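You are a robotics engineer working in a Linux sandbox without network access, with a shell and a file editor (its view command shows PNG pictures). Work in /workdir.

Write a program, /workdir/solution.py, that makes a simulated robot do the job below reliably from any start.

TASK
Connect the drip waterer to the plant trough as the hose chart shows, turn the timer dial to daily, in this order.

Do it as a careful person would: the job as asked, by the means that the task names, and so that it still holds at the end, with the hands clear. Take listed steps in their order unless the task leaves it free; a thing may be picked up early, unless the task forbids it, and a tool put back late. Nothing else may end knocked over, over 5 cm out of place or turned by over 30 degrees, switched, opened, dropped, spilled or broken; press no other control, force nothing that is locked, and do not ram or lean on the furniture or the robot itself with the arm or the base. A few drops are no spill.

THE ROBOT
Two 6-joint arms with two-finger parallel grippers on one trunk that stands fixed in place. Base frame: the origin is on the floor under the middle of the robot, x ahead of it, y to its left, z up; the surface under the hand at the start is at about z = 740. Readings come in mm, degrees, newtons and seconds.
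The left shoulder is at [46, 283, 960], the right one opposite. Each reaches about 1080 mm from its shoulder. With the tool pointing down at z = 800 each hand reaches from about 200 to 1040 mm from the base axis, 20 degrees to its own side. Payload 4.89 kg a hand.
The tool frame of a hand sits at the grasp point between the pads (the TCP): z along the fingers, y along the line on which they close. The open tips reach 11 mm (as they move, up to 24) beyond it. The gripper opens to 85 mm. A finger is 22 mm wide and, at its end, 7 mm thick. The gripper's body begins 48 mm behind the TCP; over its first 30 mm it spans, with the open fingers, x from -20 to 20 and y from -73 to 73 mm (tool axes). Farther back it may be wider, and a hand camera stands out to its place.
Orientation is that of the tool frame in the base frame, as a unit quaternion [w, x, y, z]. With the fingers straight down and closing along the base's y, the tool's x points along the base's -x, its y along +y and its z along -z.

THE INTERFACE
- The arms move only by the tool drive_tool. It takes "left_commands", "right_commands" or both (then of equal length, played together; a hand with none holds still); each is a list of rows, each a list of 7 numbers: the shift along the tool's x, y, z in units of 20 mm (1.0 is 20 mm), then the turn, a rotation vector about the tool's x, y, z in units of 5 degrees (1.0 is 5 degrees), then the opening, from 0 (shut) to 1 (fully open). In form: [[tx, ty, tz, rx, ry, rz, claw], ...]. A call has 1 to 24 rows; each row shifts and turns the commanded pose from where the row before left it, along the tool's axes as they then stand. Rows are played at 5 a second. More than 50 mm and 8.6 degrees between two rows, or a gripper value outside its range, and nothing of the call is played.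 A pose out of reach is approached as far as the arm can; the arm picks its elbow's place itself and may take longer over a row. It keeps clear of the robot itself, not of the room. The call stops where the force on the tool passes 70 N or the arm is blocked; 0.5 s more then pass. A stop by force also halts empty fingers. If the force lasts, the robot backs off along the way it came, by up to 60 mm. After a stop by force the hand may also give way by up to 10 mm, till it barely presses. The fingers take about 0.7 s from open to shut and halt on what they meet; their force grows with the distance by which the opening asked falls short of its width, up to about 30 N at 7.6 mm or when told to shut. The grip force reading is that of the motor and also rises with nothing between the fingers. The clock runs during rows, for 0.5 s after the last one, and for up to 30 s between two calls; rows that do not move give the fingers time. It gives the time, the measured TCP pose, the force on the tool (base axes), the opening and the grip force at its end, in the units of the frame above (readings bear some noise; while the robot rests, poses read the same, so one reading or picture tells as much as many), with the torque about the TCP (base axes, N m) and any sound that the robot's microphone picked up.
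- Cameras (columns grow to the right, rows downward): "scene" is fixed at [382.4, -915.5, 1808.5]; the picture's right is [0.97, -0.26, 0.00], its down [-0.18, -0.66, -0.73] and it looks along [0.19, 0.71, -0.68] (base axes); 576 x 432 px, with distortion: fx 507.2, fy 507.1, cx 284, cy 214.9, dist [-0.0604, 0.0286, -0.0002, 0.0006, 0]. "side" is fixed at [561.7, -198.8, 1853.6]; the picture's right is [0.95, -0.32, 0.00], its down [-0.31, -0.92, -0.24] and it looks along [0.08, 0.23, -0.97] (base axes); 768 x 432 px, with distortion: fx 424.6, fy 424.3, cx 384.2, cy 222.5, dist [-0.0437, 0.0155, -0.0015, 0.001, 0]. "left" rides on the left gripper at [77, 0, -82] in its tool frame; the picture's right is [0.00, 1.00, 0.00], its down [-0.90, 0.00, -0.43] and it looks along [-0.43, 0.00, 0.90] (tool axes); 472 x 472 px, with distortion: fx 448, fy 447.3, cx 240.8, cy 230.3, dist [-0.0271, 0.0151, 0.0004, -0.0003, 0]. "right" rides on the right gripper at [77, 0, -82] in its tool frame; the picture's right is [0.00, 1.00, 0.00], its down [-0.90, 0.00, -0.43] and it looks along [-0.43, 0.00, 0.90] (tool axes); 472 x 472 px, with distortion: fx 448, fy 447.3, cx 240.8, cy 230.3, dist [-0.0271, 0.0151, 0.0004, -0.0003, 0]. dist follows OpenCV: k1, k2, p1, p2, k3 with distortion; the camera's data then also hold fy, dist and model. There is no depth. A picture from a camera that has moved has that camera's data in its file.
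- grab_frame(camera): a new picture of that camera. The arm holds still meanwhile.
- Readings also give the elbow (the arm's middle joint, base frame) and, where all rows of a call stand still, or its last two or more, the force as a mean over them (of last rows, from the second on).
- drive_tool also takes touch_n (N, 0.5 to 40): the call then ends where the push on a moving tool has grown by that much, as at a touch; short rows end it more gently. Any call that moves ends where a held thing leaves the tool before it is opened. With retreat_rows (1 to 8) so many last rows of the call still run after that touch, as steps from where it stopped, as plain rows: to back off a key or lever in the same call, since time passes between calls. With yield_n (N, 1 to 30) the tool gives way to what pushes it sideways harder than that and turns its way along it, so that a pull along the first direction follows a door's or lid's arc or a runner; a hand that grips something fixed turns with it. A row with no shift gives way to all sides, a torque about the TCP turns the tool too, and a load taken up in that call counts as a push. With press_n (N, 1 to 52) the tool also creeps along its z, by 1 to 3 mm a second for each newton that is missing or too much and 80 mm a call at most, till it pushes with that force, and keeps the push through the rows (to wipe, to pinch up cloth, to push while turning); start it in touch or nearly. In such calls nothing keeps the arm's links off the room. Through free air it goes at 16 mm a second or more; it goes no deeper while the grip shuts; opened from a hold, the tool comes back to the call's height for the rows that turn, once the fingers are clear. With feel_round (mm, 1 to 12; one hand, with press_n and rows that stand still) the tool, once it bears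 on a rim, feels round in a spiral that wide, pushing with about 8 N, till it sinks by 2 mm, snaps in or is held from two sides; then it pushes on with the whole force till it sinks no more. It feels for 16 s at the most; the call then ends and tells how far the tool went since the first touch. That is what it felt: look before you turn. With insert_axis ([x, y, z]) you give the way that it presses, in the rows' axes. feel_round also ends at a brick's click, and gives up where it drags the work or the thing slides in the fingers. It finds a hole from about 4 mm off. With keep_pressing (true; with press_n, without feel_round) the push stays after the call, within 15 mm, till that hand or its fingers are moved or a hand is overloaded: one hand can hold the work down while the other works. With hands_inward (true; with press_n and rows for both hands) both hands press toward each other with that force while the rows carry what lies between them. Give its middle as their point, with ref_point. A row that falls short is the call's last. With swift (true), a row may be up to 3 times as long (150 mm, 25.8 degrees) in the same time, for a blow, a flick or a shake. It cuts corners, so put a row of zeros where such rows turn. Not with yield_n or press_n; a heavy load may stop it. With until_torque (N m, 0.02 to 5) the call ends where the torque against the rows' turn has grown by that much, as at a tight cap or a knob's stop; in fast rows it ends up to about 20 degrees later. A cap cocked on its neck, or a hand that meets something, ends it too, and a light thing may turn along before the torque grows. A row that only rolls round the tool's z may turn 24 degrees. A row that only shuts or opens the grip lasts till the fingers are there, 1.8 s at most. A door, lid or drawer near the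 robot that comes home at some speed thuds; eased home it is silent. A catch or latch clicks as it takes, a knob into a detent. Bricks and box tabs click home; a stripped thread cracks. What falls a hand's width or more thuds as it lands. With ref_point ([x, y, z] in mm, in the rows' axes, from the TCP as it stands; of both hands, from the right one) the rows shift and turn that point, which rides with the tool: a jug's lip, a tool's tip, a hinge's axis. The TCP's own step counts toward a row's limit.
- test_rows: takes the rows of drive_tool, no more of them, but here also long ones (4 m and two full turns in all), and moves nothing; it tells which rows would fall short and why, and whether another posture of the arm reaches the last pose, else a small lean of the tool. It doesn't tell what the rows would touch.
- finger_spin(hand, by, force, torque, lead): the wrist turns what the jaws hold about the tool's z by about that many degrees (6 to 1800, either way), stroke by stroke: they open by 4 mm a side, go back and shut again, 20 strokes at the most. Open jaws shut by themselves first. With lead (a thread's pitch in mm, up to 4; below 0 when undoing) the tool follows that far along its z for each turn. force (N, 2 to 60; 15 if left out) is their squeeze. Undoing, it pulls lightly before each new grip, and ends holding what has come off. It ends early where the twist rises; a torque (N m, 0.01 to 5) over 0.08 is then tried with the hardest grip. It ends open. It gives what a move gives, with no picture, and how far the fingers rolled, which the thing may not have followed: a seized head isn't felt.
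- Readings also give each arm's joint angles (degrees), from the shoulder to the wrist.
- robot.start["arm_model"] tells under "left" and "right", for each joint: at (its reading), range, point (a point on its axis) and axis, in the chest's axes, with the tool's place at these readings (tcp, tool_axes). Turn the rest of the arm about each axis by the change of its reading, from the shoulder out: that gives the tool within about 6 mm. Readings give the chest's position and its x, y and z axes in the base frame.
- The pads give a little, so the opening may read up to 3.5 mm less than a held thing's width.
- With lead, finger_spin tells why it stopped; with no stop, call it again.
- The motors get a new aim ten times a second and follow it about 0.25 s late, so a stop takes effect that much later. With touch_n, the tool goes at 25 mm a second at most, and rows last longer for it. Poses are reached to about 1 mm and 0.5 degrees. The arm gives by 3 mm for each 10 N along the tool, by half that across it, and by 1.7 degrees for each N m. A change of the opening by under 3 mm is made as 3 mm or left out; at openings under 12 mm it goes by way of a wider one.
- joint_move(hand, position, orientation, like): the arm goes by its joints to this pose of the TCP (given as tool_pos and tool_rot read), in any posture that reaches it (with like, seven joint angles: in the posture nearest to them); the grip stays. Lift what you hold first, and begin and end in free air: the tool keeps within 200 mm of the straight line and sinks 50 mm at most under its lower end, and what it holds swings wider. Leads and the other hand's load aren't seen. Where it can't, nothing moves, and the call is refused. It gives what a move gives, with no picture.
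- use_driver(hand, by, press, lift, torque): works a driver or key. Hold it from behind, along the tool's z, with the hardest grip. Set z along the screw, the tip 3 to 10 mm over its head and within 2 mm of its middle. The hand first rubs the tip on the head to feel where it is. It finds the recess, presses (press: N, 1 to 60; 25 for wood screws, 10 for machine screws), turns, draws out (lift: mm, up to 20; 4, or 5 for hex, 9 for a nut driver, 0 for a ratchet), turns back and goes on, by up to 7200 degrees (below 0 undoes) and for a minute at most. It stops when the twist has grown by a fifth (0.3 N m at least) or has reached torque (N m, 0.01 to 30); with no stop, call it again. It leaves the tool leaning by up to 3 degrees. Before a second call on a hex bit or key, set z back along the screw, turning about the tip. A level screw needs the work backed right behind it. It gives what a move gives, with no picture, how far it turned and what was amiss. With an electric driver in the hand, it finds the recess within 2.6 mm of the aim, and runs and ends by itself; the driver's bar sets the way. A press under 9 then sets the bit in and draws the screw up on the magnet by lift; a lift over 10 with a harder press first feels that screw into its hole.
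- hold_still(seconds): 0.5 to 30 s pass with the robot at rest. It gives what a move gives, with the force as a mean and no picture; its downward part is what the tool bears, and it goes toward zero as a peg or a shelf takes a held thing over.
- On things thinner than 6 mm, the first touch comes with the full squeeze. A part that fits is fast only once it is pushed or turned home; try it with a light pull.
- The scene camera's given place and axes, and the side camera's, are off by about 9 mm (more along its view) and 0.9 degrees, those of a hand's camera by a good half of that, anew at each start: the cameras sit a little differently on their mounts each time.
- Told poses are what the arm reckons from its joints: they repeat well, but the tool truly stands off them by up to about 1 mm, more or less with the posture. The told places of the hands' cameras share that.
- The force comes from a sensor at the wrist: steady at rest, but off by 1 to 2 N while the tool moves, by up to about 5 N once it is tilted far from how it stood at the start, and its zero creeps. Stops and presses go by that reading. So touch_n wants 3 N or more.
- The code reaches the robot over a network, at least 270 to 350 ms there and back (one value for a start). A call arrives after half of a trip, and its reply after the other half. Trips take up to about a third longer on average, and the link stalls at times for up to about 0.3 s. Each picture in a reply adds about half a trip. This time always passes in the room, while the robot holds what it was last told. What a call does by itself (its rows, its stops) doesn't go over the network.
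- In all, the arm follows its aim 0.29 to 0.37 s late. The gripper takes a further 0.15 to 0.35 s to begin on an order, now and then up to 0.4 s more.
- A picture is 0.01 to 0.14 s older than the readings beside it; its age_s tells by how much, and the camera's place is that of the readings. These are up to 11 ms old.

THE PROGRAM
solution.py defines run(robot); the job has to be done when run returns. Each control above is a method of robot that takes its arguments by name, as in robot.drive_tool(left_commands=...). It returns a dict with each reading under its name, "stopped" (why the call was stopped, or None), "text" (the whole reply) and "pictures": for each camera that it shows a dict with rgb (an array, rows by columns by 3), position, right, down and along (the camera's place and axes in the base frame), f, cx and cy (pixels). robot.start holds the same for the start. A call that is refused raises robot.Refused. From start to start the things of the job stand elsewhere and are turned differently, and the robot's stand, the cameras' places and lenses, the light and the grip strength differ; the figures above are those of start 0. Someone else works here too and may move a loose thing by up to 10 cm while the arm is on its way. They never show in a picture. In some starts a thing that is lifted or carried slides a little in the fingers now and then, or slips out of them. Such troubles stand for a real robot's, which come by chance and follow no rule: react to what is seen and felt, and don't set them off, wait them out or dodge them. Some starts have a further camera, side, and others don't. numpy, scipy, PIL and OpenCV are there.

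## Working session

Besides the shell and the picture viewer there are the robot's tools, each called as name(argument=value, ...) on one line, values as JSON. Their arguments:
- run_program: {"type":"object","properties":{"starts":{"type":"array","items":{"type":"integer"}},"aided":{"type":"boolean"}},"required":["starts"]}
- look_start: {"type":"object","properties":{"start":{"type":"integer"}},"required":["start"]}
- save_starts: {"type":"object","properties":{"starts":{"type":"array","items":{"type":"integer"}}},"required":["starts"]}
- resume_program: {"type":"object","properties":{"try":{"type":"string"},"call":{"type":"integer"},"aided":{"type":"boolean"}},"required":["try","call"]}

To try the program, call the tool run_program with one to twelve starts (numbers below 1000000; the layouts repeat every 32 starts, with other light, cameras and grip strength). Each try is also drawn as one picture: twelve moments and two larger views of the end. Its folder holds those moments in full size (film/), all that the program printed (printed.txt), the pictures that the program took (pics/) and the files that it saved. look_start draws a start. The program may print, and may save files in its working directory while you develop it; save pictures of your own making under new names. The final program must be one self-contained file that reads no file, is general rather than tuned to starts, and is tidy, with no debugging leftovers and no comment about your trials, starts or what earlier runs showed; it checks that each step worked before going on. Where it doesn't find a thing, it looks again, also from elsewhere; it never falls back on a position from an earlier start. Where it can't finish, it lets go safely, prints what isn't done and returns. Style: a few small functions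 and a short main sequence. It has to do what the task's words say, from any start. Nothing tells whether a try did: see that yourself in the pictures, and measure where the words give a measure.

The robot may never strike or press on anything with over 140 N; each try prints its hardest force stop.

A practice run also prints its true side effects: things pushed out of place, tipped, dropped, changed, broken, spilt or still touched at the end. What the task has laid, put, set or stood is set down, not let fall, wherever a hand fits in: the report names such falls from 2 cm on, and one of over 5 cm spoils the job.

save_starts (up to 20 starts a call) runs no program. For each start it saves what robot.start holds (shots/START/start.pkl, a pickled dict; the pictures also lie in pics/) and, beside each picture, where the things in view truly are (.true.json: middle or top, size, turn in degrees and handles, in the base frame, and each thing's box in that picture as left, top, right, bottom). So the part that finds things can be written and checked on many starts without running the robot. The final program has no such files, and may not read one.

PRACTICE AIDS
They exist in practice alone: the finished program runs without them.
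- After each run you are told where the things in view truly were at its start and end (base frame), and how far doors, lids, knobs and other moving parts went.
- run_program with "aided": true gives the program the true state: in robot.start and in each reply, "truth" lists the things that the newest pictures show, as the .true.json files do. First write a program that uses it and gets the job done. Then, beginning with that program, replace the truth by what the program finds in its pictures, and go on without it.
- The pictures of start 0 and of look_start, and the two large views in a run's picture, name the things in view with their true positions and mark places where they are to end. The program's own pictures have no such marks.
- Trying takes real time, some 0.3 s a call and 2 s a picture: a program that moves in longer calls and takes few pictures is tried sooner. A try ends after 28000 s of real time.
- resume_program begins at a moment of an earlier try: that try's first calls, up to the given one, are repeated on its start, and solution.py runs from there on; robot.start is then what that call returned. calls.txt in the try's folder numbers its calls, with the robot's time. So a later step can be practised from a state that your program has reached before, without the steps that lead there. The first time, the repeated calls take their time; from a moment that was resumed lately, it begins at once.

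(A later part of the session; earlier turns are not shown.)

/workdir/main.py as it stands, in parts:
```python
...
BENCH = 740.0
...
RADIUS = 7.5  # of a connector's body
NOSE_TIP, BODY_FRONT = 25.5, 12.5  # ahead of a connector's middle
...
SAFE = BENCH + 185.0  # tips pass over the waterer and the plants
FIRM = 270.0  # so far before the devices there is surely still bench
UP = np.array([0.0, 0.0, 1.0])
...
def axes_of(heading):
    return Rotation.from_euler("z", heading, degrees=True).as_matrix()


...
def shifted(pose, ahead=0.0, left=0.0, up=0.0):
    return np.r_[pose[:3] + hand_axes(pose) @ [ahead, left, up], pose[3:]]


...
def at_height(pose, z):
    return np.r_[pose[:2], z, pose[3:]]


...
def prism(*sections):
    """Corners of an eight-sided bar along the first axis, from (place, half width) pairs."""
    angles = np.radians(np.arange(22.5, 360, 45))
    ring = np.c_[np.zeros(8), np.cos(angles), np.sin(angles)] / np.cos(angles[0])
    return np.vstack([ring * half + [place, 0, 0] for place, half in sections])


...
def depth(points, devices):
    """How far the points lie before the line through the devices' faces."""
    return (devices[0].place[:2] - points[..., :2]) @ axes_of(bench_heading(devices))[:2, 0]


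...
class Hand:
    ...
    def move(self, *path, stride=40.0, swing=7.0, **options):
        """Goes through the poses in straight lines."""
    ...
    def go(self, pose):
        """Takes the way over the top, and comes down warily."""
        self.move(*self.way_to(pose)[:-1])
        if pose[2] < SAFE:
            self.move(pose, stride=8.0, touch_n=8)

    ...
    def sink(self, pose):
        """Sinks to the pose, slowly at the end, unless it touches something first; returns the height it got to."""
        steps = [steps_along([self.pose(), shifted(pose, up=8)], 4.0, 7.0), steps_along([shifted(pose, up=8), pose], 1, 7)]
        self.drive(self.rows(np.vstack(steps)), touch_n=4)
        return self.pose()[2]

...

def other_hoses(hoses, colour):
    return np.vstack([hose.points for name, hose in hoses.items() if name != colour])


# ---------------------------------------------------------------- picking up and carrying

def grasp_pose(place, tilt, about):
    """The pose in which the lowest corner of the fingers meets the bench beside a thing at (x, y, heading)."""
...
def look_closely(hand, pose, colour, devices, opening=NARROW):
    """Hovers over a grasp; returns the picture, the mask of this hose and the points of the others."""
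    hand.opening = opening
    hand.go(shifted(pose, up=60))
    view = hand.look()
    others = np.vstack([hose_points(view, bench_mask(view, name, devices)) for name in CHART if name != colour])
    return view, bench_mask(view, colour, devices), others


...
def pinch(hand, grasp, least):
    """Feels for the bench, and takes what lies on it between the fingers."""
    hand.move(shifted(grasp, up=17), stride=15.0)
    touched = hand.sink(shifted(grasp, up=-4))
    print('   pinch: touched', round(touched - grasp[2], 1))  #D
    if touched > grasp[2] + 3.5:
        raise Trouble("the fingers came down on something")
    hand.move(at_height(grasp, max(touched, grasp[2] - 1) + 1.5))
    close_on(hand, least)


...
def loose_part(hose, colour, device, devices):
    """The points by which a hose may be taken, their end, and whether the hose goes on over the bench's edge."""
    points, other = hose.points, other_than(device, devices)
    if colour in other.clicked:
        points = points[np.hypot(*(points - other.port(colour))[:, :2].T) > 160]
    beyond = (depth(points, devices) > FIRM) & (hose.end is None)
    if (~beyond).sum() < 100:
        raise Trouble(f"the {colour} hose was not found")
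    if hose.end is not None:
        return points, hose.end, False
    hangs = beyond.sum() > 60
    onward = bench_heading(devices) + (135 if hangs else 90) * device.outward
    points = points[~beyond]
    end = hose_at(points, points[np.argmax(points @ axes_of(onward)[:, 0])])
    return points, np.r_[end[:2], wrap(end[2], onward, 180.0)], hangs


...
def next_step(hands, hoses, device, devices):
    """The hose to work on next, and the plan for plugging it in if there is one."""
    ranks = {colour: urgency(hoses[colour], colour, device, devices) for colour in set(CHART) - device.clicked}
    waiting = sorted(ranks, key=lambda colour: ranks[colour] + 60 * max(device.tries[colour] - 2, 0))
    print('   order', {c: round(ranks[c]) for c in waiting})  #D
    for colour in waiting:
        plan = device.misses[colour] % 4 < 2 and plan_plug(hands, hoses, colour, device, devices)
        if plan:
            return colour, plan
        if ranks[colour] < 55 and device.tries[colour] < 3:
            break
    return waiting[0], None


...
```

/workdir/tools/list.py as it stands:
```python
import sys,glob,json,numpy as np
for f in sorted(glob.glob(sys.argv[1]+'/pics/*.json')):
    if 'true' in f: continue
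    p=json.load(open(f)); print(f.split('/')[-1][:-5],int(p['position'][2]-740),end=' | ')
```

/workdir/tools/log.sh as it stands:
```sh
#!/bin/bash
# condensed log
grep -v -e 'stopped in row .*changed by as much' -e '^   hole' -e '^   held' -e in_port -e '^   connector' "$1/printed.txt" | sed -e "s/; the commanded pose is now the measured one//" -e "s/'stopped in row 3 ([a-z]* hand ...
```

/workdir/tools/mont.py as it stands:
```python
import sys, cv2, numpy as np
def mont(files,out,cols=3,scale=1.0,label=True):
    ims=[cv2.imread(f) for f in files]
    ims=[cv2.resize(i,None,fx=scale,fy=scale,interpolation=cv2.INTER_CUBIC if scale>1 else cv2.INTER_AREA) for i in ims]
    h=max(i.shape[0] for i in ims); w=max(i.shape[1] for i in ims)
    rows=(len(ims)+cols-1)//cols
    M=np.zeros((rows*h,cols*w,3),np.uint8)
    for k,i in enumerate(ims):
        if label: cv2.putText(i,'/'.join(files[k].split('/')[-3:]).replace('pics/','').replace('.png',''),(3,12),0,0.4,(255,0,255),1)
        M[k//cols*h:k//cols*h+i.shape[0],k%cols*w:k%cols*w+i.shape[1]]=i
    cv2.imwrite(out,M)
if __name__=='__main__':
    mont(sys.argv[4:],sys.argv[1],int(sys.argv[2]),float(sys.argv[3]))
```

```bash
cd /workdir; ls runs/021_start33; tools/log.sh runs/021_start33 150 | grep -v -e '^   test' -e '^   locate' -e 'pinch' -e 'close look' | head -120
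```

```text
calls.txt
film
film.png
pics
printed.txt
solution.py
CALIB left [ -1.61   1.9    5.09  -0.16   0.01  -0.28 573.84 258.17  63.11] was [570.1 259.1  63.4] 12 rms 0.105
CALIB right [  1.13  -3.95   5.28  -0.06  -0.19   0.48 764.64  50.03  48.36] was [768.7  49.8  47.9] 11 rms 0.125
SURVEY waterer set() 63.7
   order {'yellow': 88, 'blue': 105, 'red': 139}
   plan yellow left [407. 350. 743. 129.  15.   0.] room 99.3 gap 15.6
   PLUG yellow left goal [-90.  62.  51.] [15.  0.]
   PUSH yellow waterer 0 19 tilt [15.1  0.2] went 14.4 snap [14.4 -0.3  0.3] [-0.2 -2.1  0.4]
SURVEY waterer {'yellow'} 120.7
   order {'blue': 79, 'red': 137}
   plan blue left [390. 179. 743. 131.  15.   0.] room -11.8 gap 54.5
   plan red left [339. 206. 743. 137.  15.   0.] room 25.9 gap 82.6
   PLUG red left goal [-90.  -0.  51.] [15.  0.]
   PUSH red waterer 0 19 tilt [14.3 -0.2] went 15.4 snap [15.4  0.1  0. ] [ -6.2 -12.8   2.2]
SURVEY waterer {'red', 'yellow'} 170.2
   order {'blue': 83}
   plan blue left [387. 176. 743. 139.  15.   0.] room 77.7 gap 54.0
   PLUG blue left goal [-90. -58.  50.] [ 15. -20.]
   PUSH blue waterer 0 19 tilt [ 15.2 -20.2] went 15.4 snap [15.4 -0.   0.4] [ -8.  -13.2   1.1]
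SURVEY waterer {'blue', 'red', 'yellow'} 219.4
SURVEY trough set() 222.6
   order {'red': -137, 'yellow': -128, 'blue': -104}
   plan red right [ 803. -204.  743.  -51.   15.    0.] room 5.9 gap 88.9
   PLUG red right goal [-90.  95.  51.] [15. -0.]
Trying again: the red connector does not lie free where it was seen.
SURVEY trough set() 249.3
   order {'red': -137, 'yellow': -127, 'blue': -103}
   plan red right [ 802. -204.  743.  -51.   15.    0.] room 5.3 gap 88.7
   PLUG red right goal [-90.  95.  51.] [15. -0.]
Trying again: the fingers came down on something.
SURVEY trough set() 277.4
   order {'red': -138, 'yellow': -129, 'blue': -104}
   SHIFT red right [ 804. -210.  740.  103.    0.    0.] 0 -25   [ 781. -232.  740.  143.    0.    0.] end [ 804. -210.  -52.] False
   close hose [0.7 0.9 0.  0.  0.  0. ] 0.0 19.8 119.4
SURVEY trough set() 325.2
   order {'yellow': -114, 'blue': -103, 'red': -147}
   plan yellow right [ 820. -127.  743.  -26.   15.    0.] room 2.3 gap 29.5
   PLUG yellow right goal [-90. -95.  51.] [15. -0.]
   PUSH yellow trough 0 19 tilt [14.4  0.1] went 15.7 snap [15.7 -0.   0.2] [-13.9 -11.9   3.1]
SURVEY trough {'yellow'} 376.2
   order {'blue': -112, 'red': -144}
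   plan blue right [ 928. -119.  743.  -10.   15.    0.] room 100.0 gap 13.7
   PLUG blue right goal [-90.   0.  51.] [15. -0.]
   PUSH blue trough 0 19 tilt [14.8  0.1] went 14.5 snap [14.5 -0.6  0.1] [-1.9 -0.5  0.7]
SURVEY trough {'blue', 'yellow'} 436.6
   order {'red': 300}
   SHIFT red right [ 598. -165.  740.  123.    0.    0.] 0 0   [707. -66. 791. 152.   0.   0.] end [ 598. -165.  -57.] True
   close hose [-3.6 -1.2  0.   0.   0.   0. ] -19.0 43.0 152.6
Trying again: the grasp missed.
SURVEY trough {'blue', 'yellow'} 476.1
   order {'red': 300}
   SHIFT red right [ 597. -164.  745.  125.   25.    0.] 0 0   [706. -64. 791. 152.  25.   0.] end [ 597. -164.  -55.] True
   close hose [-2.4 -2.   0.   0.   0.   0. ] -15.0 42.3 162.8
Trying again: the grasp missed.
SURVEY trough {'blue', 'yellow'} 516.9
   order {'red': 300}
   SHIFT red right [ 598. -165.  740.  100.    0.    0.] 0 -25   [707. -65. 791. 127.   0.   0.] end [ 598. -165.  -55.] True
   close hose [-6.3 -1.5  0.   0.   0.   0. ] -26.0 48.8 166.1
Trying again: the red hose does not lie free where it was seen.
SURVEY trough {'blue', 'yellow'} 546.5
   order {'red': 300}
   SHIFT red right [ 597. -164.  740.  150.    0.    0.] 0 25   [706. -64. 791. 177.   0.   0.] end [ 597. -164.  -55.] True
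   close hose [-2.5 -0.9  0.   0.   0.   0. ] -13.0 34.7 150.6
Trying again: the grasp missed.
SURVEY trough {'blue', 'yellow'} 588.3
   order {'red': 300}
   SHIFT red right [ 627. -200.  745.  107.   25.    0.] 0 -25   [737. -99. 791. 127.  25.   0.] end [ 627. -200.  -48.] True
   close hose [-23.7  -6.6   0.    0.    0.    0. ] -24.0 86.0 198.1
Trying again: the red hose does not lie free where it was seen.
SURVEY trough {'blue', 'yellow'} 618.7
   order {'red': 300}
   SHIFT red right [ 627. -200.  745.  -73.   25.    0.] 0 -25   [737. -99. 791. -53.  25.   0.] end [ 627. -200.  -48.] True
   close hose [-35.1  43.8   0.    0.    0.    0. ] -11.0 100.0 128.9
Trying again: the red hose does not lie free where it was seen.
SURVEY trough {'blue', 'yellow'} 655.0
   order {'red': 300}
   SHIFT red right [ 593. -160.  740.  126.    0.    0.] 40 0   [702. -61. 791. 152.   0.   0.] end [ 626. -200.  -48.] True
   close hose [-3.6 -1.6  0.   0.   0.   0. ] -18.0 41.8 151.0
Trying again: the grasp missed.
SURVEY trough {'blue', 'yellow'} 697.2
   order {'red': 300}
   SHIFT red right [ 593. -160.  745.  127.   25.    0.] 40 0   [702. -60. 791. 152.  25.   0.] end [ 626. -199.  -48.] True
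   close hose [-3.  -2.5  0.   0.   0.   0. ] -15.0 42.6 161.5
Trying again: the grasp missed.
SURVEY trough {'blue', 'yellow'} 738.0
   order {'red': 300}
   SHIFT red right [ 589. -155.  740.  127.    0.    0.] 52 0   [698. -56. 791. 152.   0.   0.] end [ 626. -198.  -49.] True
   close hose [-2.7 -0.8  0.   0.   0.   0. ] -21.0 37.2 149.1
Trying again: the grasp missed.
SURVEY trough {'blue', 'yellow'} 779.3
   order {'red': 300}
   SHIFT red right [ 582. -148.  745.  124.   25.    0.] 52 0   [691. -49. 791. 152.  25.   0.] end [ 622. -193.  -44.] True
   close hose [-1.4 -1.   0.   0.   0.   0. ] -26.0 32.8 159.8
Trying again: the red hose does not lie free where it was seen.
SURVEY trough {'blue', 'yellow'} 810.0
   order {'red': 300}
   SHIFT red right [ 581. -139.  740.   82.    0.    0.] 64 0   [686. -43. 791. 152.   0.   0.] end [ 622. -193.  -46.] True
   close hose [-0.5 -0.6  0.   0.   0.   0. ] -6.0 32.5 161.9
SURVEY trough {'blue', 'yellow'} 879.8
   order {'red': -109}
   plan red right [ 842. -102.  743.  -12.   15.    0.] room 36.6 gap 5.2
   SHIFT red right [ 845. -103.  740.   13.    0.    0.] 0 25   [ 786. -157.  740.  -12.    0.    0.] end [ 845. -103.  -12.] False
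   close hose [-0.4  2.3  0.   0.   0.   0. ] 0.0 42.0 6.3
SURVEY trough {'blue', 'yellow'} 921.6
   order {'red': -154}
   plan red right [ 807. -167.  743.  -28.   15.    0.] room 77.7 gap 42.4
   PLUG red right goal [-90.  95.  51.] [15. -0.]
   PUSH red trough 0 19 tilt [15.7 -0.2] went 15.7 snap [15.7 -0.9  0.4] [-10.1 -10.2   3.5]
SURVEY trough {'blue', 'red', 'yellow'} 976.8
SURVEY waterer {'blue', 'red', 'yellow'} 980.1
   dial [10.86 -0.31  0.  ] (2.8284618854522705, 15.053500175476074) 0.33775322359457505
       1006.3 left [571.9 308.  878.6  63.4   0.1  -0.1] [4.7 4.  0.6] ['heard: click']
   turned [4.7 4.  0.6] [ 0.27 -0.06  0.  ]
   dial [11.46 -0.64  0.  ] (15.013365745544434, 2.82924747467041) 89.4551136949371
Done: the three hoses are connected and the timer is at daily.
```

View /workdir/runs/021_start33/film.png

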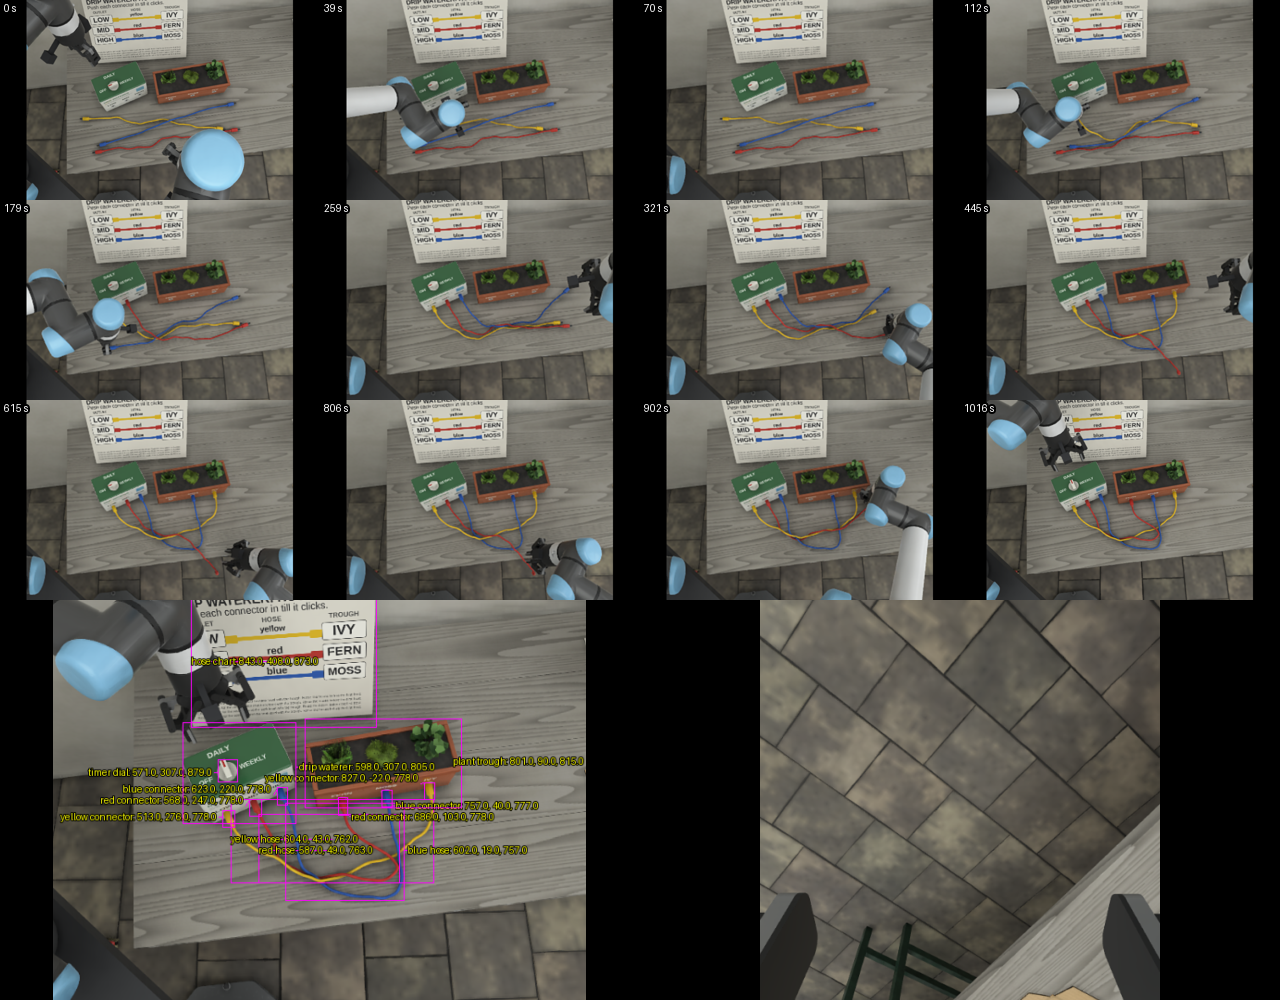

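```bash
cd /workdir && python3 tools/list.py runs/021_start33 | tr '|' '\n' | sed -n 22,40p | tr '\n' '|'; grep -n -A9 'PLUG red right' runs/021_start33/printed.txt | cut -c1-200 | head -24
```

```text
 094_left 117 | 102_left 460 | 107_left 144 | 116_left 128 | 118_left 111 | 126_left 461 | 131_right 456 | 134_right 458 | 139_right 142 | 144_right 459 | 148_right 458 | 152_right 143 | 160_right 458 | 163_right 459 | 168_right 164 | 181_right 459 | 184_right 458 | 189_right 143 | 197_right 131 |103:   PLUG red right goal [-90.  95.  51.] [15. -0.]
104-   connector [ 804.5 -205.4  -50.3] 0.91 0.0
105-Trying again: the red connector does not lie free where it was seen.
106-SURVEY trough set() 249.3
107-   locate trough [763.5  50.   48.4   1.8] moved [-0.4 -0.3 -0. ] 0.99 462
108-   in_port yellow True 0.0
109-   in_port red True 0.0
110-   in_port blue True 0.0
111-   connector [ 792.6 -168.2  -50.1] 1.0 0.99
112-   connector [ 804.6 -206.6  -50.6] 1.0 0.9
--
117:   PLUG red right goal [-90.  95.  51.] [15. -0.]
118-   connector [ 804.6 -205.6  -50.5] 0.9 0.91
119-   close look [-0.1  1.   0.   0.1  0.   0. ] room 0.9
120-   pinch: touched 5.2
121-Trying again: the fingers came down on something.
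122-SURVEY trough set() 277.4
123-   locate trough [763.6  50.1  48.4   1.5] moved [0.1 0.1 0. ] 0.99 461
124-   in_port yellow True 0.0
125-   in_port red True 0.0
126-   in_port blue True 0.0
--
331:   PLUG red right goal [-90.  95.  51.] [15. -0.]
332-   connector [ 810.2 -168.   -27.3] 0.97 0.93
```

```bash
cd /workdir && P=runs/021_start33/pics && python3 tools/mont.py view/a.png 3 1.0 $P/131_right.png $P/139_right.png $P/152_right.png $P/181_right.png $P/184_right.png $P/189_right.png; grep -n -B3 -A3 'does not lie free' runs/021_start60/printed.txt | cut -c1-160;  python3 tools/list.py runs/021_start60
```

```text
176-   plan yellow right [ 858. -271.  743.  -41.   15.    0.] room 100.0 gap -0.9
177-   PLUG yellow right goal [-90. -95.  51.] [ 9. -0.]
178-   connector [ 861.4 -273.1  -40.5] 1.0 0.0
179:Trying again: the yellow connector does not lie free where it was seen.
180-SURVEY trough {'red', 'blue'} 531.9
181-   locate trough [775.9 -79.   35.3   2.1] moved [ 0.1  0.4 -0.3] 0.99 454
182-   in_port yellow True 0.0
--
187-   plan yellow right [ 859. -271.  743.  -41.   15.    0.] room 100.0 gap -0.4
188-   PLUG yellow right goal [-90. -95.  51.] [ 9. -0.]
189-   connector [ 861.5 -273.1  -40.5] 1.0 0.0
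190:Trying again: the yellow connector does not lie free where it was seen.
191-SURVEY trough {'red', 'blue'} 551.6
192-   locate trough [775.8 -79.   35.3   1.7] moved [-0.1 -0.1  0. ] 0.99 453
193-   in_port yellow True 0.0
000_left 485 | 000_right 485 | 000_scene 948 | 000_side 1097 | 005_left 460 | 010_right 455 | 015_left 356 | 018_left 268 | 022_left 267 | 027_left 152 | 032_right 355 | 036_right 266 | 040_right 265 | 045_right 152 | 050_left 460 | 056_right 457 | 064_left 145 | 073_left 133 | 075_left 117 | 084_left 460 | 089_right 456 | 096_left 144 | 105_left 128 | 108_left 112 | 116_left 460 | 121_right 455 | 125_right 458 | 141_right 143 | 149_right 132 | 151_right 114 | 164_left 459 | 169_right 458 | 173_right 457 | 188_right 143 | 196_right 131 | 198_right 115 | 207_left 460 | 212_right 455 | 215_right 458 | 219_right 143 | 228_right 132 | 230_right 116 | 238_right 458 | 241_right 458 | 246_right 142 | 255_right 131 | 257_right 116 | 264_right 458 | 269_right 152 | 274_right 458 | 278_right 152 | 284_right 457 | 288_right 164 | 300_right 457 | 304_right 143 | 312_right 131 | 314_right 116 | 321_right 458 | 325_left 460 | 328_left 399 | 339_left 400 | 
```

View /workdir/view/a.png

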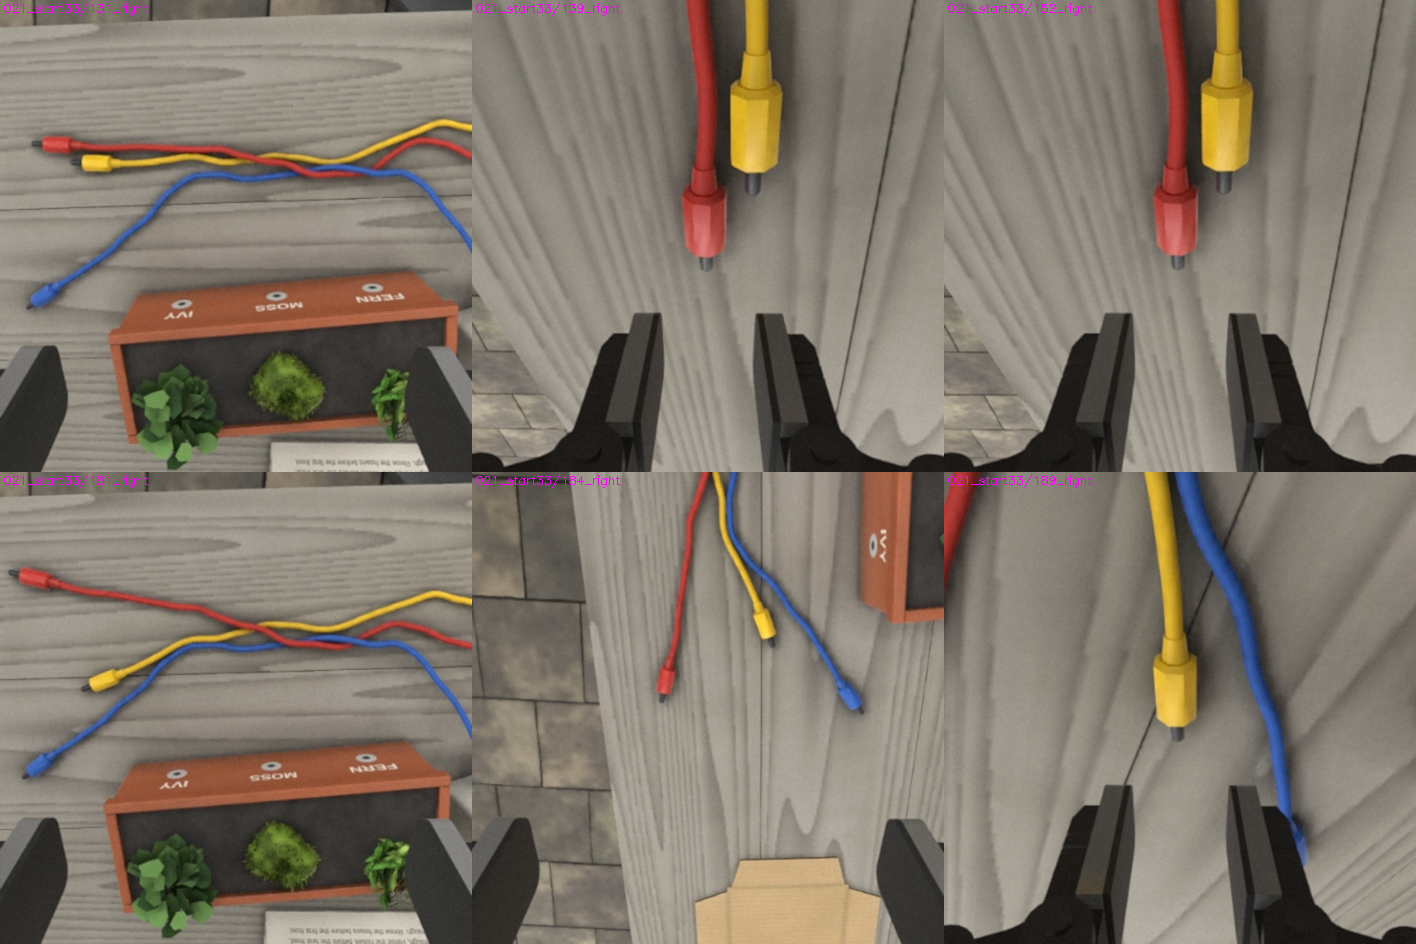

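```bash
cd /workdir && python3 - <<'EOF'
s=open('main.py').read()
def rep(a,b):
    global s
    assert s.count(a)==1,(a,s.count(a))
    s=s.replace(a,b)
rep('''def other_hoses(hoses, colour):
    return np.vstack([hose.points for name, hose in hoses.items() if name != colour])
''','''def other_hoses(hoses, colour):
    """The points of the other hoses, with their connectors' dark noses."""
    others = [hose for name, hose in hoses.items() if name != colour]
    noses = [prism((19, 3), (NOSE_TIP, 3)) @ axes_of(hose.end[2]).T + [*hose.end[:2], BENCH]
             for hose in others if hose.end is not None]
    return np.vstack([hose.points for hose in others] + noses)
''')
rep("hand.go(shifted(pose, up=60))","hand.go(shifted(pose, up=75))")
rep('''    hand.move(at_height(grasp, max(touched, grasp[2] - 1) + 1.5))
''','''    if touched < grasp[2] - 3.3 and least < RADIUS:  # no bench here: the hose droops over its edge
        hand.sink(shifted(grasp, up=-25))
    else:
        hand.move(at_height(grasp, max(touched, grasp[2] - 1) + 1.5))
''')
rep('''    beyond = (depth(points, devices) > FIRM) & (hose.end is None)
''','''    beyond = (depth(points, devices) > EDGE - 15 * (device.misses[colour] % 5)) & (hose.end is None)
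''')
rep("FIRM = 270.0  # so far before the devices there is surely still bench","EDGE = 275.0  # about so far before the devices the bench ends")
rep('''    waiting = sorted(ranks, key=lambda colour: ranks[colour] + 60 * max(device.tries[colour] - 2, 0))
''','''    overdue = {colour: max(device.tries[colour] - 5, device.misses[colour] - 3, 0) for colour in ranks}
    waiting = sorted(ranks, key=lambda colour: ranks[colour] + 60 * overdue[colour])
''')
rep("if ranks[colour] < 55 and device.tries[colour] < 3:","if ranks[colour] < 55 and not overdue[colour]:")
open('main.py','w').write(s)
EOF
grep -n FIRM main.py; for r in 57 60 39 34 45; do echo == $r; tools/log.sh runs/021_start$r 150 | grep -e SHIFT -e Trying -e PUSH -e Looking; done
```

```text
== 57
   SHIFT blue right [ 481. -199.  740.  -91.    0.    0.] 40 0   [ 355. -175.  740.  -91.    0.    0.] end [ 480. -159.   88.] False
   PUSH red waterer 0 19 tilt [15.1  0.1] went 14.9 snap [14.9 -0.2  0.5] [-14.8  -1.9   2.8]
   PUSH blue waterer 0 19 tilt [ 14.9 -19.8] went 16.2 snap [16.2 -0.7 -0.1] [-12.6  -3.1   2.6]
   PUSH yellow waterer 0 19 tilt [15.1  0.2] went 15.5 snap [15.5 -0.  -0.1] [-15.8  -2.1   2.4]
   PUSH red trough 0 19 tilt [14.7 -0.6] went 15.3 snap [15.3 -0.7 -0.4] [-15.8  -2.3   1.4]
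   SHIFT yellow right [ 427. -636.  740.  -76.    0.    0.] 0 0 high  [ 380. -627.  740.  -76.    0.    0.] end [ 427. -636.  -76.] False
   PUSH yellow trough 0 19 tilt [14.8  0.3] went 15.9 snap [15.9  0.1 -0.6] [-12.2   1.6   1.5]
   PUSH blue trough 0 19 tilt [14.7  0.1] went 15.6 snap [15.6  0.8  0.3] [-16.6   0.2   2.2]
== 60
   PUSH yellow waterer 0 19 tilt [14.5  0.2] went 15.0 snap [15.   0.4  0.7] [ -8.6 -15.5   2.2]
   PUSH blue waterer 0 19 tilt [ 14.7 -19.8] went 16.0 snap [16.  -0.3 -1. ] [ -4.4 -10.1  -2.9]
Trying again: the red connector does not sit straight in the fingers.
   PUSH red waterer 0 19 tilt [14.3  0.1] went 14.6 snap [14.6  0.1  0.4] [ 0.2 -1.2 -0.1]
   PUSH red trough 0 19 tilt [14.5 -0. ] went 14.5 snap [14.5 -0.4  0.4] [-15.7 -11.1   3.1]
   PUSH blue trough 0 19 tilt [16.1 -0.1] went 15.0 snap [15.   0.1  0.8] [-15.9 -10.    3.9]
Trying again: the yellow connector does not lie free where it was seen.
Trying again: the yellow connector does not lie free where it was seen.
   SHIFT yellow right [ 861. -273.  740.  -66.    0.    0.] 0 -25   [ 809. -310.  740.  -41.    0.    0.] end [ 861. -273.  -41.] False
   PUSH yellow trough 0 19 tilt [14.4  0.1] went 15.0 snap [15.   0.3  0.2] [-16.7  -8.4   4.9]
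== 39
   SHIFT blue left [587. 300. 745. -25.  25.   0.] 0 25   [548. 250. 745. -50.  25.   0.] end [587. 300. 130.] False
   PUSH blue waterer 0 19 tilt [15.2  0.1] went 15.2 snap [15.2 -0.6  0.2] [-10.1 -10.    2.4]
   PUSH red waterer 0 19 tilt [15.7  0.2] went 15.6 snap [15.6  0.2  0. ] [-10.8  -8.3  -0.3]
   PUSH yellow waterer 0 19 tilt [15.  -0.3] went 14.9 snap [14.9 -0.2  0.2] [-12.7 -10.5   2.6]
   PUSH red trough 0 19 tilt [23.9 -0.1] went 15.8 snap [15.8  0.7 -0.2] [ 2.1 -0.6 -0.8]
   PUSH yellow trough 0 19 tilt [23.9 -0.6] went 17.5 snap [17.5 -0.1 -0. ] [ 0.2  0.  -0.7]
Trying again: the blue hose can't be taken anywhere.
   SHIFT blue right [996. -95. 745.  -3.  25.   0.] 0 0   [ 858. -109.  745.   -3.   25.    0.] end [996. -95.  -3.] False
   PUSH blue trough 0 19 tilt [23.3 -0. ] went 16.8 snap [16.8 -0.6 -0.4] [ 0.9  0.2 -0.9]
== 34
   PUSH yellow waterer 0 19 tilt [15.2  0.1] went 14.9 snap [14.9  0.5 -0.1] [-15.5  -5.1   2.1]
   PUSH blue waterer 0 19 tilt [ 14.8 -19.6] went 15.5 snap [15.5  0.1 -0. ] [-12.1   3.1   3.4]
   PUSH red waterer 0 19 tilt [14.9 -0.2] went 14.5 snap [14.5 -0.2  0. ] [-16.2   1.9   1.1]
   PUSH red trough 0 19 tilt [15.8  0. ] went 13.8 snap [13.8 -1.1  0.8] [-0.6 -0.6 -1.5]
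   PUSH yellow trough 0 19 tilt [14.7 -0.1] went 15.8 snap [15.8 -0.4 -0.1] [-14.5  -1.4   1.6]
   PUSH blue trough 0 19 tilt [11.7  0.2] went 16.7 snap [16.7  0.2  0.9] [-11.6   0.7   2.9]
== 45
   PUSH yellow waterer 0 19 tilt [14.4 -0.1] went 16.0 snap [16.  -0.   0.4] [-14.9   0.4   1.9]
   PUSH blue waterer 0 19 tilt [14.7 -0.4] went 15.5 snap [15.5 -0.1 -0.2] [-15.3   0.    2.5]
   PUSH red waterer 0 19 tilt [12.4 -0.1] went 15.3 snap [15.3  0.1  0.2] [-2.1 -0.4  0.5]
   PUSH red trough 0 19 tilt [15.3 -0.2] went 14.6 snap [14.6 -0.2 -0.2] [-18.3  -2.1   3.2]
   SHIFT blue right [ 416. -688.  740.  -26.    0.    0.] 160 0   [ 335. -675.  740.  -56.    0.    0.] end [ 525. -806.  -53.] False
   PUSH blue trough 0 19 tilt [14.6  0.6] went 15.2 snap [15.2  0.2 -0.2] [-2.1 -1.  -1. ]
   PUSH yellow trough 0 19 tilt [14.8 -0.1] went 16.0 snap [16.  -0.3  0.6] [-2.5  0.1 -0.5]
```

```bash
cd /workdir && grep -n -B9 -A6 'does not sit straight' runs/021_start60/printed.txt | cut -c1-170; grep -n -B26 -A8 "can't be taken" runs/021_start39/printed.txt | cut -c1-150;  python3 tools/list.py runs/021_start39 | tr '|' '\n' | tail -18 | tr '\n' '|'; P=runs/021_start60/pics && python3 tools/mont.py view/a.png 3 1.0 $P/125_right.png $P/141_right.png $P/149_right.png $P/151_right.png $P/164_left.png $P/188_right.png
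```

```text
86-   test left [561. 135. 919.  62.  25. -20.] row 6: joint 6 at its end 
87-   PLUG red right goal [-90.  -0.  51.] [15.  0.]
88-   connector [365.7  12.7 139. ] 0.97 0.94
89-   close look [-0.8 -1.6  0.  -0.4  0.   0. ] room 100.0
90-   pinch: touched -0.3
91-   held width 14.8
92-   held red expected [2.6 0.  3.6 0. ] seat [ 2.2  1.9  3.9 -0.2] 0.56 0.26 0.84
93-   hole MID 0.98 0.19 [ 0.  -0.8]
94-   held red expected [2.2 0.  3.9 0. ] seat [ 5.  -0.9  4.4  1.8] 0.43 0.25 0.61
95:Trying again: the red connector does not sit straight in the fingers.
96-SURVEY waterer {'yellow', 'blue'} 293.6
97-   locate waterer [615.7 146.6  62.4  -3.5] moved [ 0.7  1.2 -0. ] 1.0 600
98-   in_port yellow True 0.93
99-   in_port red True 0.0
100-   in_port blue True 0.91
101-   connector [470.6 -95.7 150.3] 0.93 0.0
148-   test left [938.  16. 928.  41.   9.   0.] row 11: joint 3 at its end 
149-   test left [973. -23. 919.  41.  15.  20.] row 11: joint 3 at its end 
150-   test left [973. -23. 919.  41.  15.  20.] row 11: joint 3 at its end 
151-   test right [938.  28. 928.  41.  15.   0.] row 13: joint 3 at its end 
152-   test right [938.  28. 928.  41.  15.   0.] row 13: joint 3 at its end 
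153-   PLUG yellow right goal [-90. -95.  51.] [25. -0.]
154-   connector [812.2 -95.2 -33.9] 0.93 0.94
155-   close look [-0.5  0.5  0.   0.2  0.   0. ] room 1.9
156-   pinch: touched -0.1
157-   held width 14.8
158-   held yellow expected [2.1 0.  2.  0. ] seat [ 2.7 -1.   2.   0.3] 0.76 0.36 0.91
159-   hole IVY 0.98 0.19 [-3.2  0. ]
160-   held yellow expected [2.7 0.  1.9 0. ] seat [ 4.  -0.6  2.   1. ] 0.74 0.35 0.9
161-   hole IVY 0.98 0.22 [0. 0.]
162-   PUSH yellow trough 0 19 tilt [23.9 -0.6] went 17.5 snap [17.5 -0.1 -0. ] [ 0.2  0.  -0.7]
163-SURVEY trough {'red', 'yellow'} 384.8
164-   locate trough [889.  116.4  41.5  -1.4] moved [-1.7  2.6  0.1] 1.0 409
165-   in_port yellow True 0.82
166-   in_port red True 0.81
167-   in_port blue True 0.0
168-   connector [684.  242.7  40.8] 0.74 0.73
169-   connector [996.2 -95.   -2.6] 1.0 0.0
170-   connector [687.6 246.6  40.9] 1.0 0.0
171-   order {'blue': 300}
172-   test right [ 842. -101.  890.  -39.    0.    0.] row 6: joint 3 at its end 
173-   test right [ 842. -101.  890.  141.    0.    0.] row 6: joint 3 at its end 
174:Trying again: the blue hose can't be taken anywhere.
175-SURVEY trough {'red', 'yellow'} 439.5
176-   locate trough [889.2 116.6  41.5  -1.1] moved [0.2 0.2 0. ] 1.0 402
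177-   in_port yellow True 0.83
178-   in_port red True 0.82
179-   in_port blue True 0.0
180-   connector [684.4 243.2  40.7] 0.77 0.73
181-   connector [996.3 -94.6  -2.8] 1.0 0.93
182-   order {'blue': -188}
 199_right 126 | 207_right 113 | 209_right 98 | 218_left 457 | 222_right 456 | 227_left 459 | 236_left 459 | 240_right 458 | 253_right 126 | 266_left 456 | 274_right 126 | 281_right 113 | 283_right 101 | 292_left 457 | 295_left 459 | 298_left 400 | 309_left 399 | 
```

View /workdir/view/a.png

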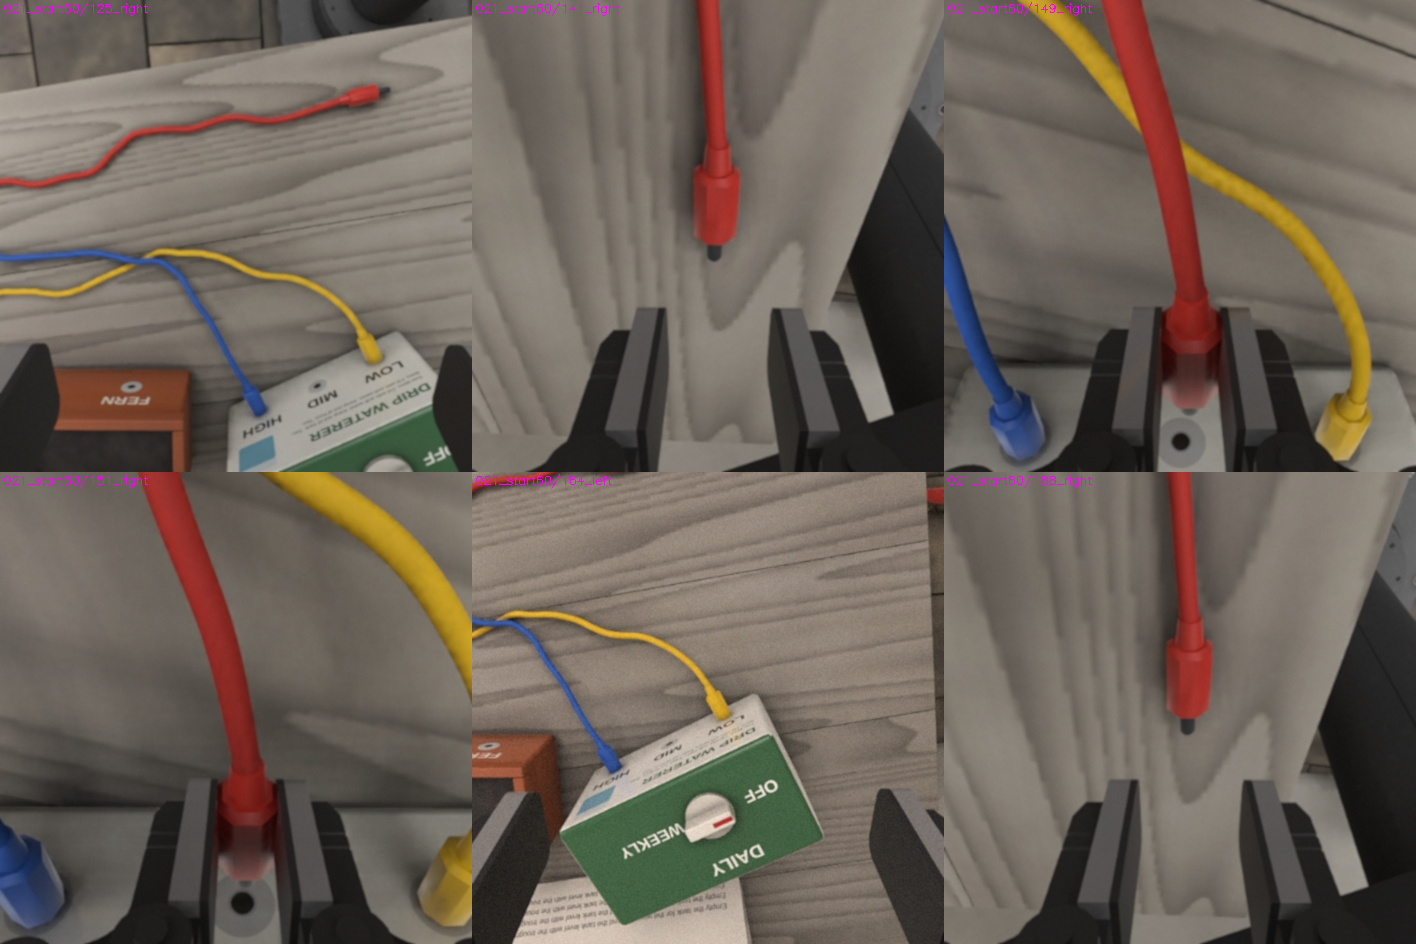

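```bash
cd /workdir && ls tools; cat > /tmp/hs.py <<'EOF'
import re,glob,numpy as np
for f in sorted(glob.glob('runs/0[12]*/printed.txt')):
    t=open(f).read()
    r=re.findall(r'held (\w+) expected \[([^\]]*)\] seat \[([^\]]*)\] ([\d.]+) ([\d.]+) ([\d.]+)',t)
    if not r: continue
    sc=np.array([float(x[3]) for x in r]); md=np.array([float(x[4]) for x in r]); lat=np.array([float(x[2].split()[1]) for x in r]); fl=np.array([float(x[5]) for x in r])
    print(f[5:17], len(r), 'min score', sc.min(), 'min margin', (sc-md).min().round(2), 'min fill', fl.min(), 'lat', ' '.join(f'{v:.1f}' for v in lat)[:90])
EOF
python3 /tmp/hs.py; cat runs/021_start60/pics/151_right.json | head -40 | tr -d '\n ' ; grep CALIB runs/021_start60/printed.txt
```

```text
aimset.py
base.py
cam.py
colstat.py
dbg_cal.py
dbg_held.py
dbg_locate.py
dbg_size.py
exp1.py
layouts.py
layouts2.py
list.py
log.sh
main_v1.py
main_v2.py
main_v3.py
main_v4.py
mkresume.py
mont.py
pics.py
places.pkl
summ.py
test_static.py
013_start13/ 9 min score 1.01 min margin 0.66 min fill 0.94 lat -0.0 0.2 0.9 0.3 0.9 0.8 0.5 0.9 0.8
014_start12/ 8 min score 0.65 min margin 0.38 min fill 0.86 lat 0.5 0.4 1.7 1.4 0.4 0.4 1.1 1.4
014_start20/ 12 min score 0.63 min margin 0.34 min fill 0.62 lat 0.6 0.8 0.6 0.4 0.6 0.1 0.6 0.6 0.4 0.7 0.6 0.7
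014_start23/ 12 min score 0.68 min margin 0.41 min fill 0.73 lat -0.2 0.1 0.1 0.0 -0.4 -0.1 1.2 0.9 1.2 0.7 1.3 1.1
014_start31/ 12 min score 0.68 min margin 0.37 min fill 0.61 lat -0.1 -0.2 -0.2 -0.1 -0.2 -0.1 -0.6 -0.5 -0.6 -0.3 -0.5 -0.5
014_start8/p 4 min score 0.73 min margin 0.43 min fill 0.87 lat -0.6 -0.6 -0.7 -0.6
015_start12/ 12 min score 0.59 min margin 0.32 min fill 0.64 lat 0.6 0.7 2.1 1.9 0.7 0.2 1.9 2.1 1.8 2.0 2.3 1.9
015_start26/ 12 min score 0.72 min margin 0.41 min fill 0.76 lat 1.5 1.3 0.7 0.7 1.4 1.1 1.1 1.3 2.0 1.7 1.8 1.8
015_start29/ 30 min score 0.72 min margin 0.43 min fill 0.82 lat 1.5 1.7 1.6 1.7 1.6 1.7 1.5 1.1 1.4 1.7 1.4 1.8 1.2 1.3 1.6 1.5 0.1 0.9 0.0 0.2 0.2 0.3 0.
015_start8/p 12 min score 0.76 min margin 0.43 min fill 0.72 lat 0.5 0.4 -0.4 -0.6 -0.5 -0.5 -0.6 -0.6 -0.4 -0.6 -1.0 -1.0
018_start16/ 12 min score 0.69 min margin 0.39 min fill 0.74 lat 0.5 0.3 0.5 0.9 0.7 0.7 -1.3 -1.1 -0.9 -1.2 -1.1 -0.5
018_start25/ 10 min score 0.71 min margin 0.38 min fill 0.81 lat 0.9 0.9 1.0 1.0 1.8 1.3 1.0 1.0 1.0 0.8
018_start29/ 12 min score 0.73 min margin 0.41 min fill 0.61 lat 1.1 1.3 1.1 1.0 0.5 0.8 -0.0 0.3 0.0 0.0 0.1 -0.3
018_start3/p 12 min score 0.71 min margin 0.44 min fill 0.75 lat -0.3 -0.3 -0.3 -0.5 -0.3 -0.1 -1.2 -1.1 -1.1 -1.1 -1.4 -1.1
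020_start25/ 2 min score 0.87 min margin 0.49 min fill 0.95 lat 1.2 1.4
021_start33/ 12 min score 0.69 min margin 0.43 min fill 0.65 lat -0.7 -0.6 -1.1 -0.6 -0.6 -0.8 0.4 -0.3 -0.0 -0.1 -0.0 -0.6
021_start34/ 12 min score 0.6 min margin 0.32 min fill 0.73 lat 0.8 0.6 -0.4 -0.2 -0.2 -0.1 1.1 0.9 0.7 1.0 0.9 1.0
021_start39/ 12 min score 0.61 min margin 0.32 min fill 0.64 lat -0.1 -0.1 0.4 0.0 0.0 0.2 -1.1 -1.2 -1.0 -0.6 -0.9 -0.8
021_start45/ 12 min score 0.71 min margin 0.43 min fill 0.79 lat 0.9 0.9 0.7 0.9 0.7 0.9 1.0 1.2 0.8 1.0 0.9 1.0
021_start57/ 12 min score 0.67 min margin 0.4 min fill 0.63 lat 0.4 0.7 0.9 1.0 1.0 0.9 1.2 0.5 0.9 1.4 0.5 0.7
021_start60/ 14 min score 0.43 min margin 0.18 min fill 0.61 lat 0.3 0.4 -0.5 -1.1 1.9 -0.9 2.0 1.9 2.1 1.6 1.9 2.0 2.0 1.5
{"position":[547.7,16.0,854.8],"right":[-0.8871,0.4616,0.0041],"down":[0.3513,0.6694,0.6545],"along":[0.2995,0.582,-0.756],"f":448.0,"cx":240.8,"cy":230.3,"fy":447.3,"dist":[-0.0271,0.0151,0.0004,-0.0003,0],"model":"radial","age_s":0.042}CALIB left [  0.66  -0.03   0.78   0.05  -0.21  -0.33 616.09 145.09  62.52] was [616.2 144.7  62.7] 12 rms 0.08
CALIB right [ -1.2   -1.12  17.1   -0.04  -0.27   0.32 777.18 -79.52  35.39] was [783.2 -82.4  35.4] 11 rms 0.095
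```

```bash
cd /workdir && cat tools/pics.py | head -30; cat tools/dbg_held.py | head -50
```

```text
import json,cv2,numpy as np
def pic(f):
    p=json.load(open(f.replace('.png','.json'))); p['rgb']=cv2.imread(f)[...,::-1].copy(); return p
import sys; sys.path[:0]=['.','tools']
from main import *; from pics import pic
np.set_printoptions(precision=2,suppress=True,linewidth=170)
def pose_of(p):
    R=np.array([p['right'],p['down'],p['along']]); c,s=np.cos(np.radians(25.5)),np.sin(np.radians(25.5))
    y=R[0]; z=c*R[2]-s*R[1]; x=np.cross(y,z)
    tcp=np.array(p['position'])-77*x+82*z; h=bearing(y)-90
    return np.r_[tcp+24*z,h,np.degrees(np.arcsin(z@axes_of(h)[:,0]))]
if __name__=='__main__':
  mount=np.array([-6.22,1.58,-7.46,0.07,-0.18,0.16]); ims=[]
  for n,c,pitch in (('078','yellow',0),('056','blue',0),('255','red',-6.5),('257','red',-6.5),('260','red',-3.2)):
    p=pic(f'runs/007_start31/pics/{n}_left.png'); v=View(p,mount,0); pose=pose_of(p); print(n,pose)
    K=5; x0,y0,w,h=220,245,76,135
    im=cv2.resize(p['rgb'][y0:y0+h,x0:x0+w,::-1],None,fx=K,fy=K,interpolation=cv2.INTER_CUBIC)
    im=(255*(im/255.)**.7).astype(np.uint8); im2=im.copy()
    seat=held_connector(v,pose,c,np.array([2.3,0,3.5,0]),(1,1,.5,8))
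    S=connector_solids(shifted(pose,*seat[:3])[:3],pose[3],seat[3])
    ax=Rotation.from_euler("ZY",[pose[3],-seat[3]],degrees=True).as_matrix()
    S.append(prism((12.5,2.75),(24.5,2.75))@ax.T+shifted(pose,*seat[:3])[:3])
    for s in S: cv2.polylines(im2,[cv2.convexHull(np.round((v.project(s)-[x0,y0]+.5)*K).astype(np.int32))],True,(255,255,0),1)
    for e in blobs(v.mask(c,.27),20):
        for q in e: cv2.circle(im2,tuple(np.round((q-[x0,y0]+.5)*K).astype(int)),1,(255,0,255))
    ims.append(np.vstack([im,im2]))
  cv2.imwrite('view/a.png',np.hstack(ims))
```

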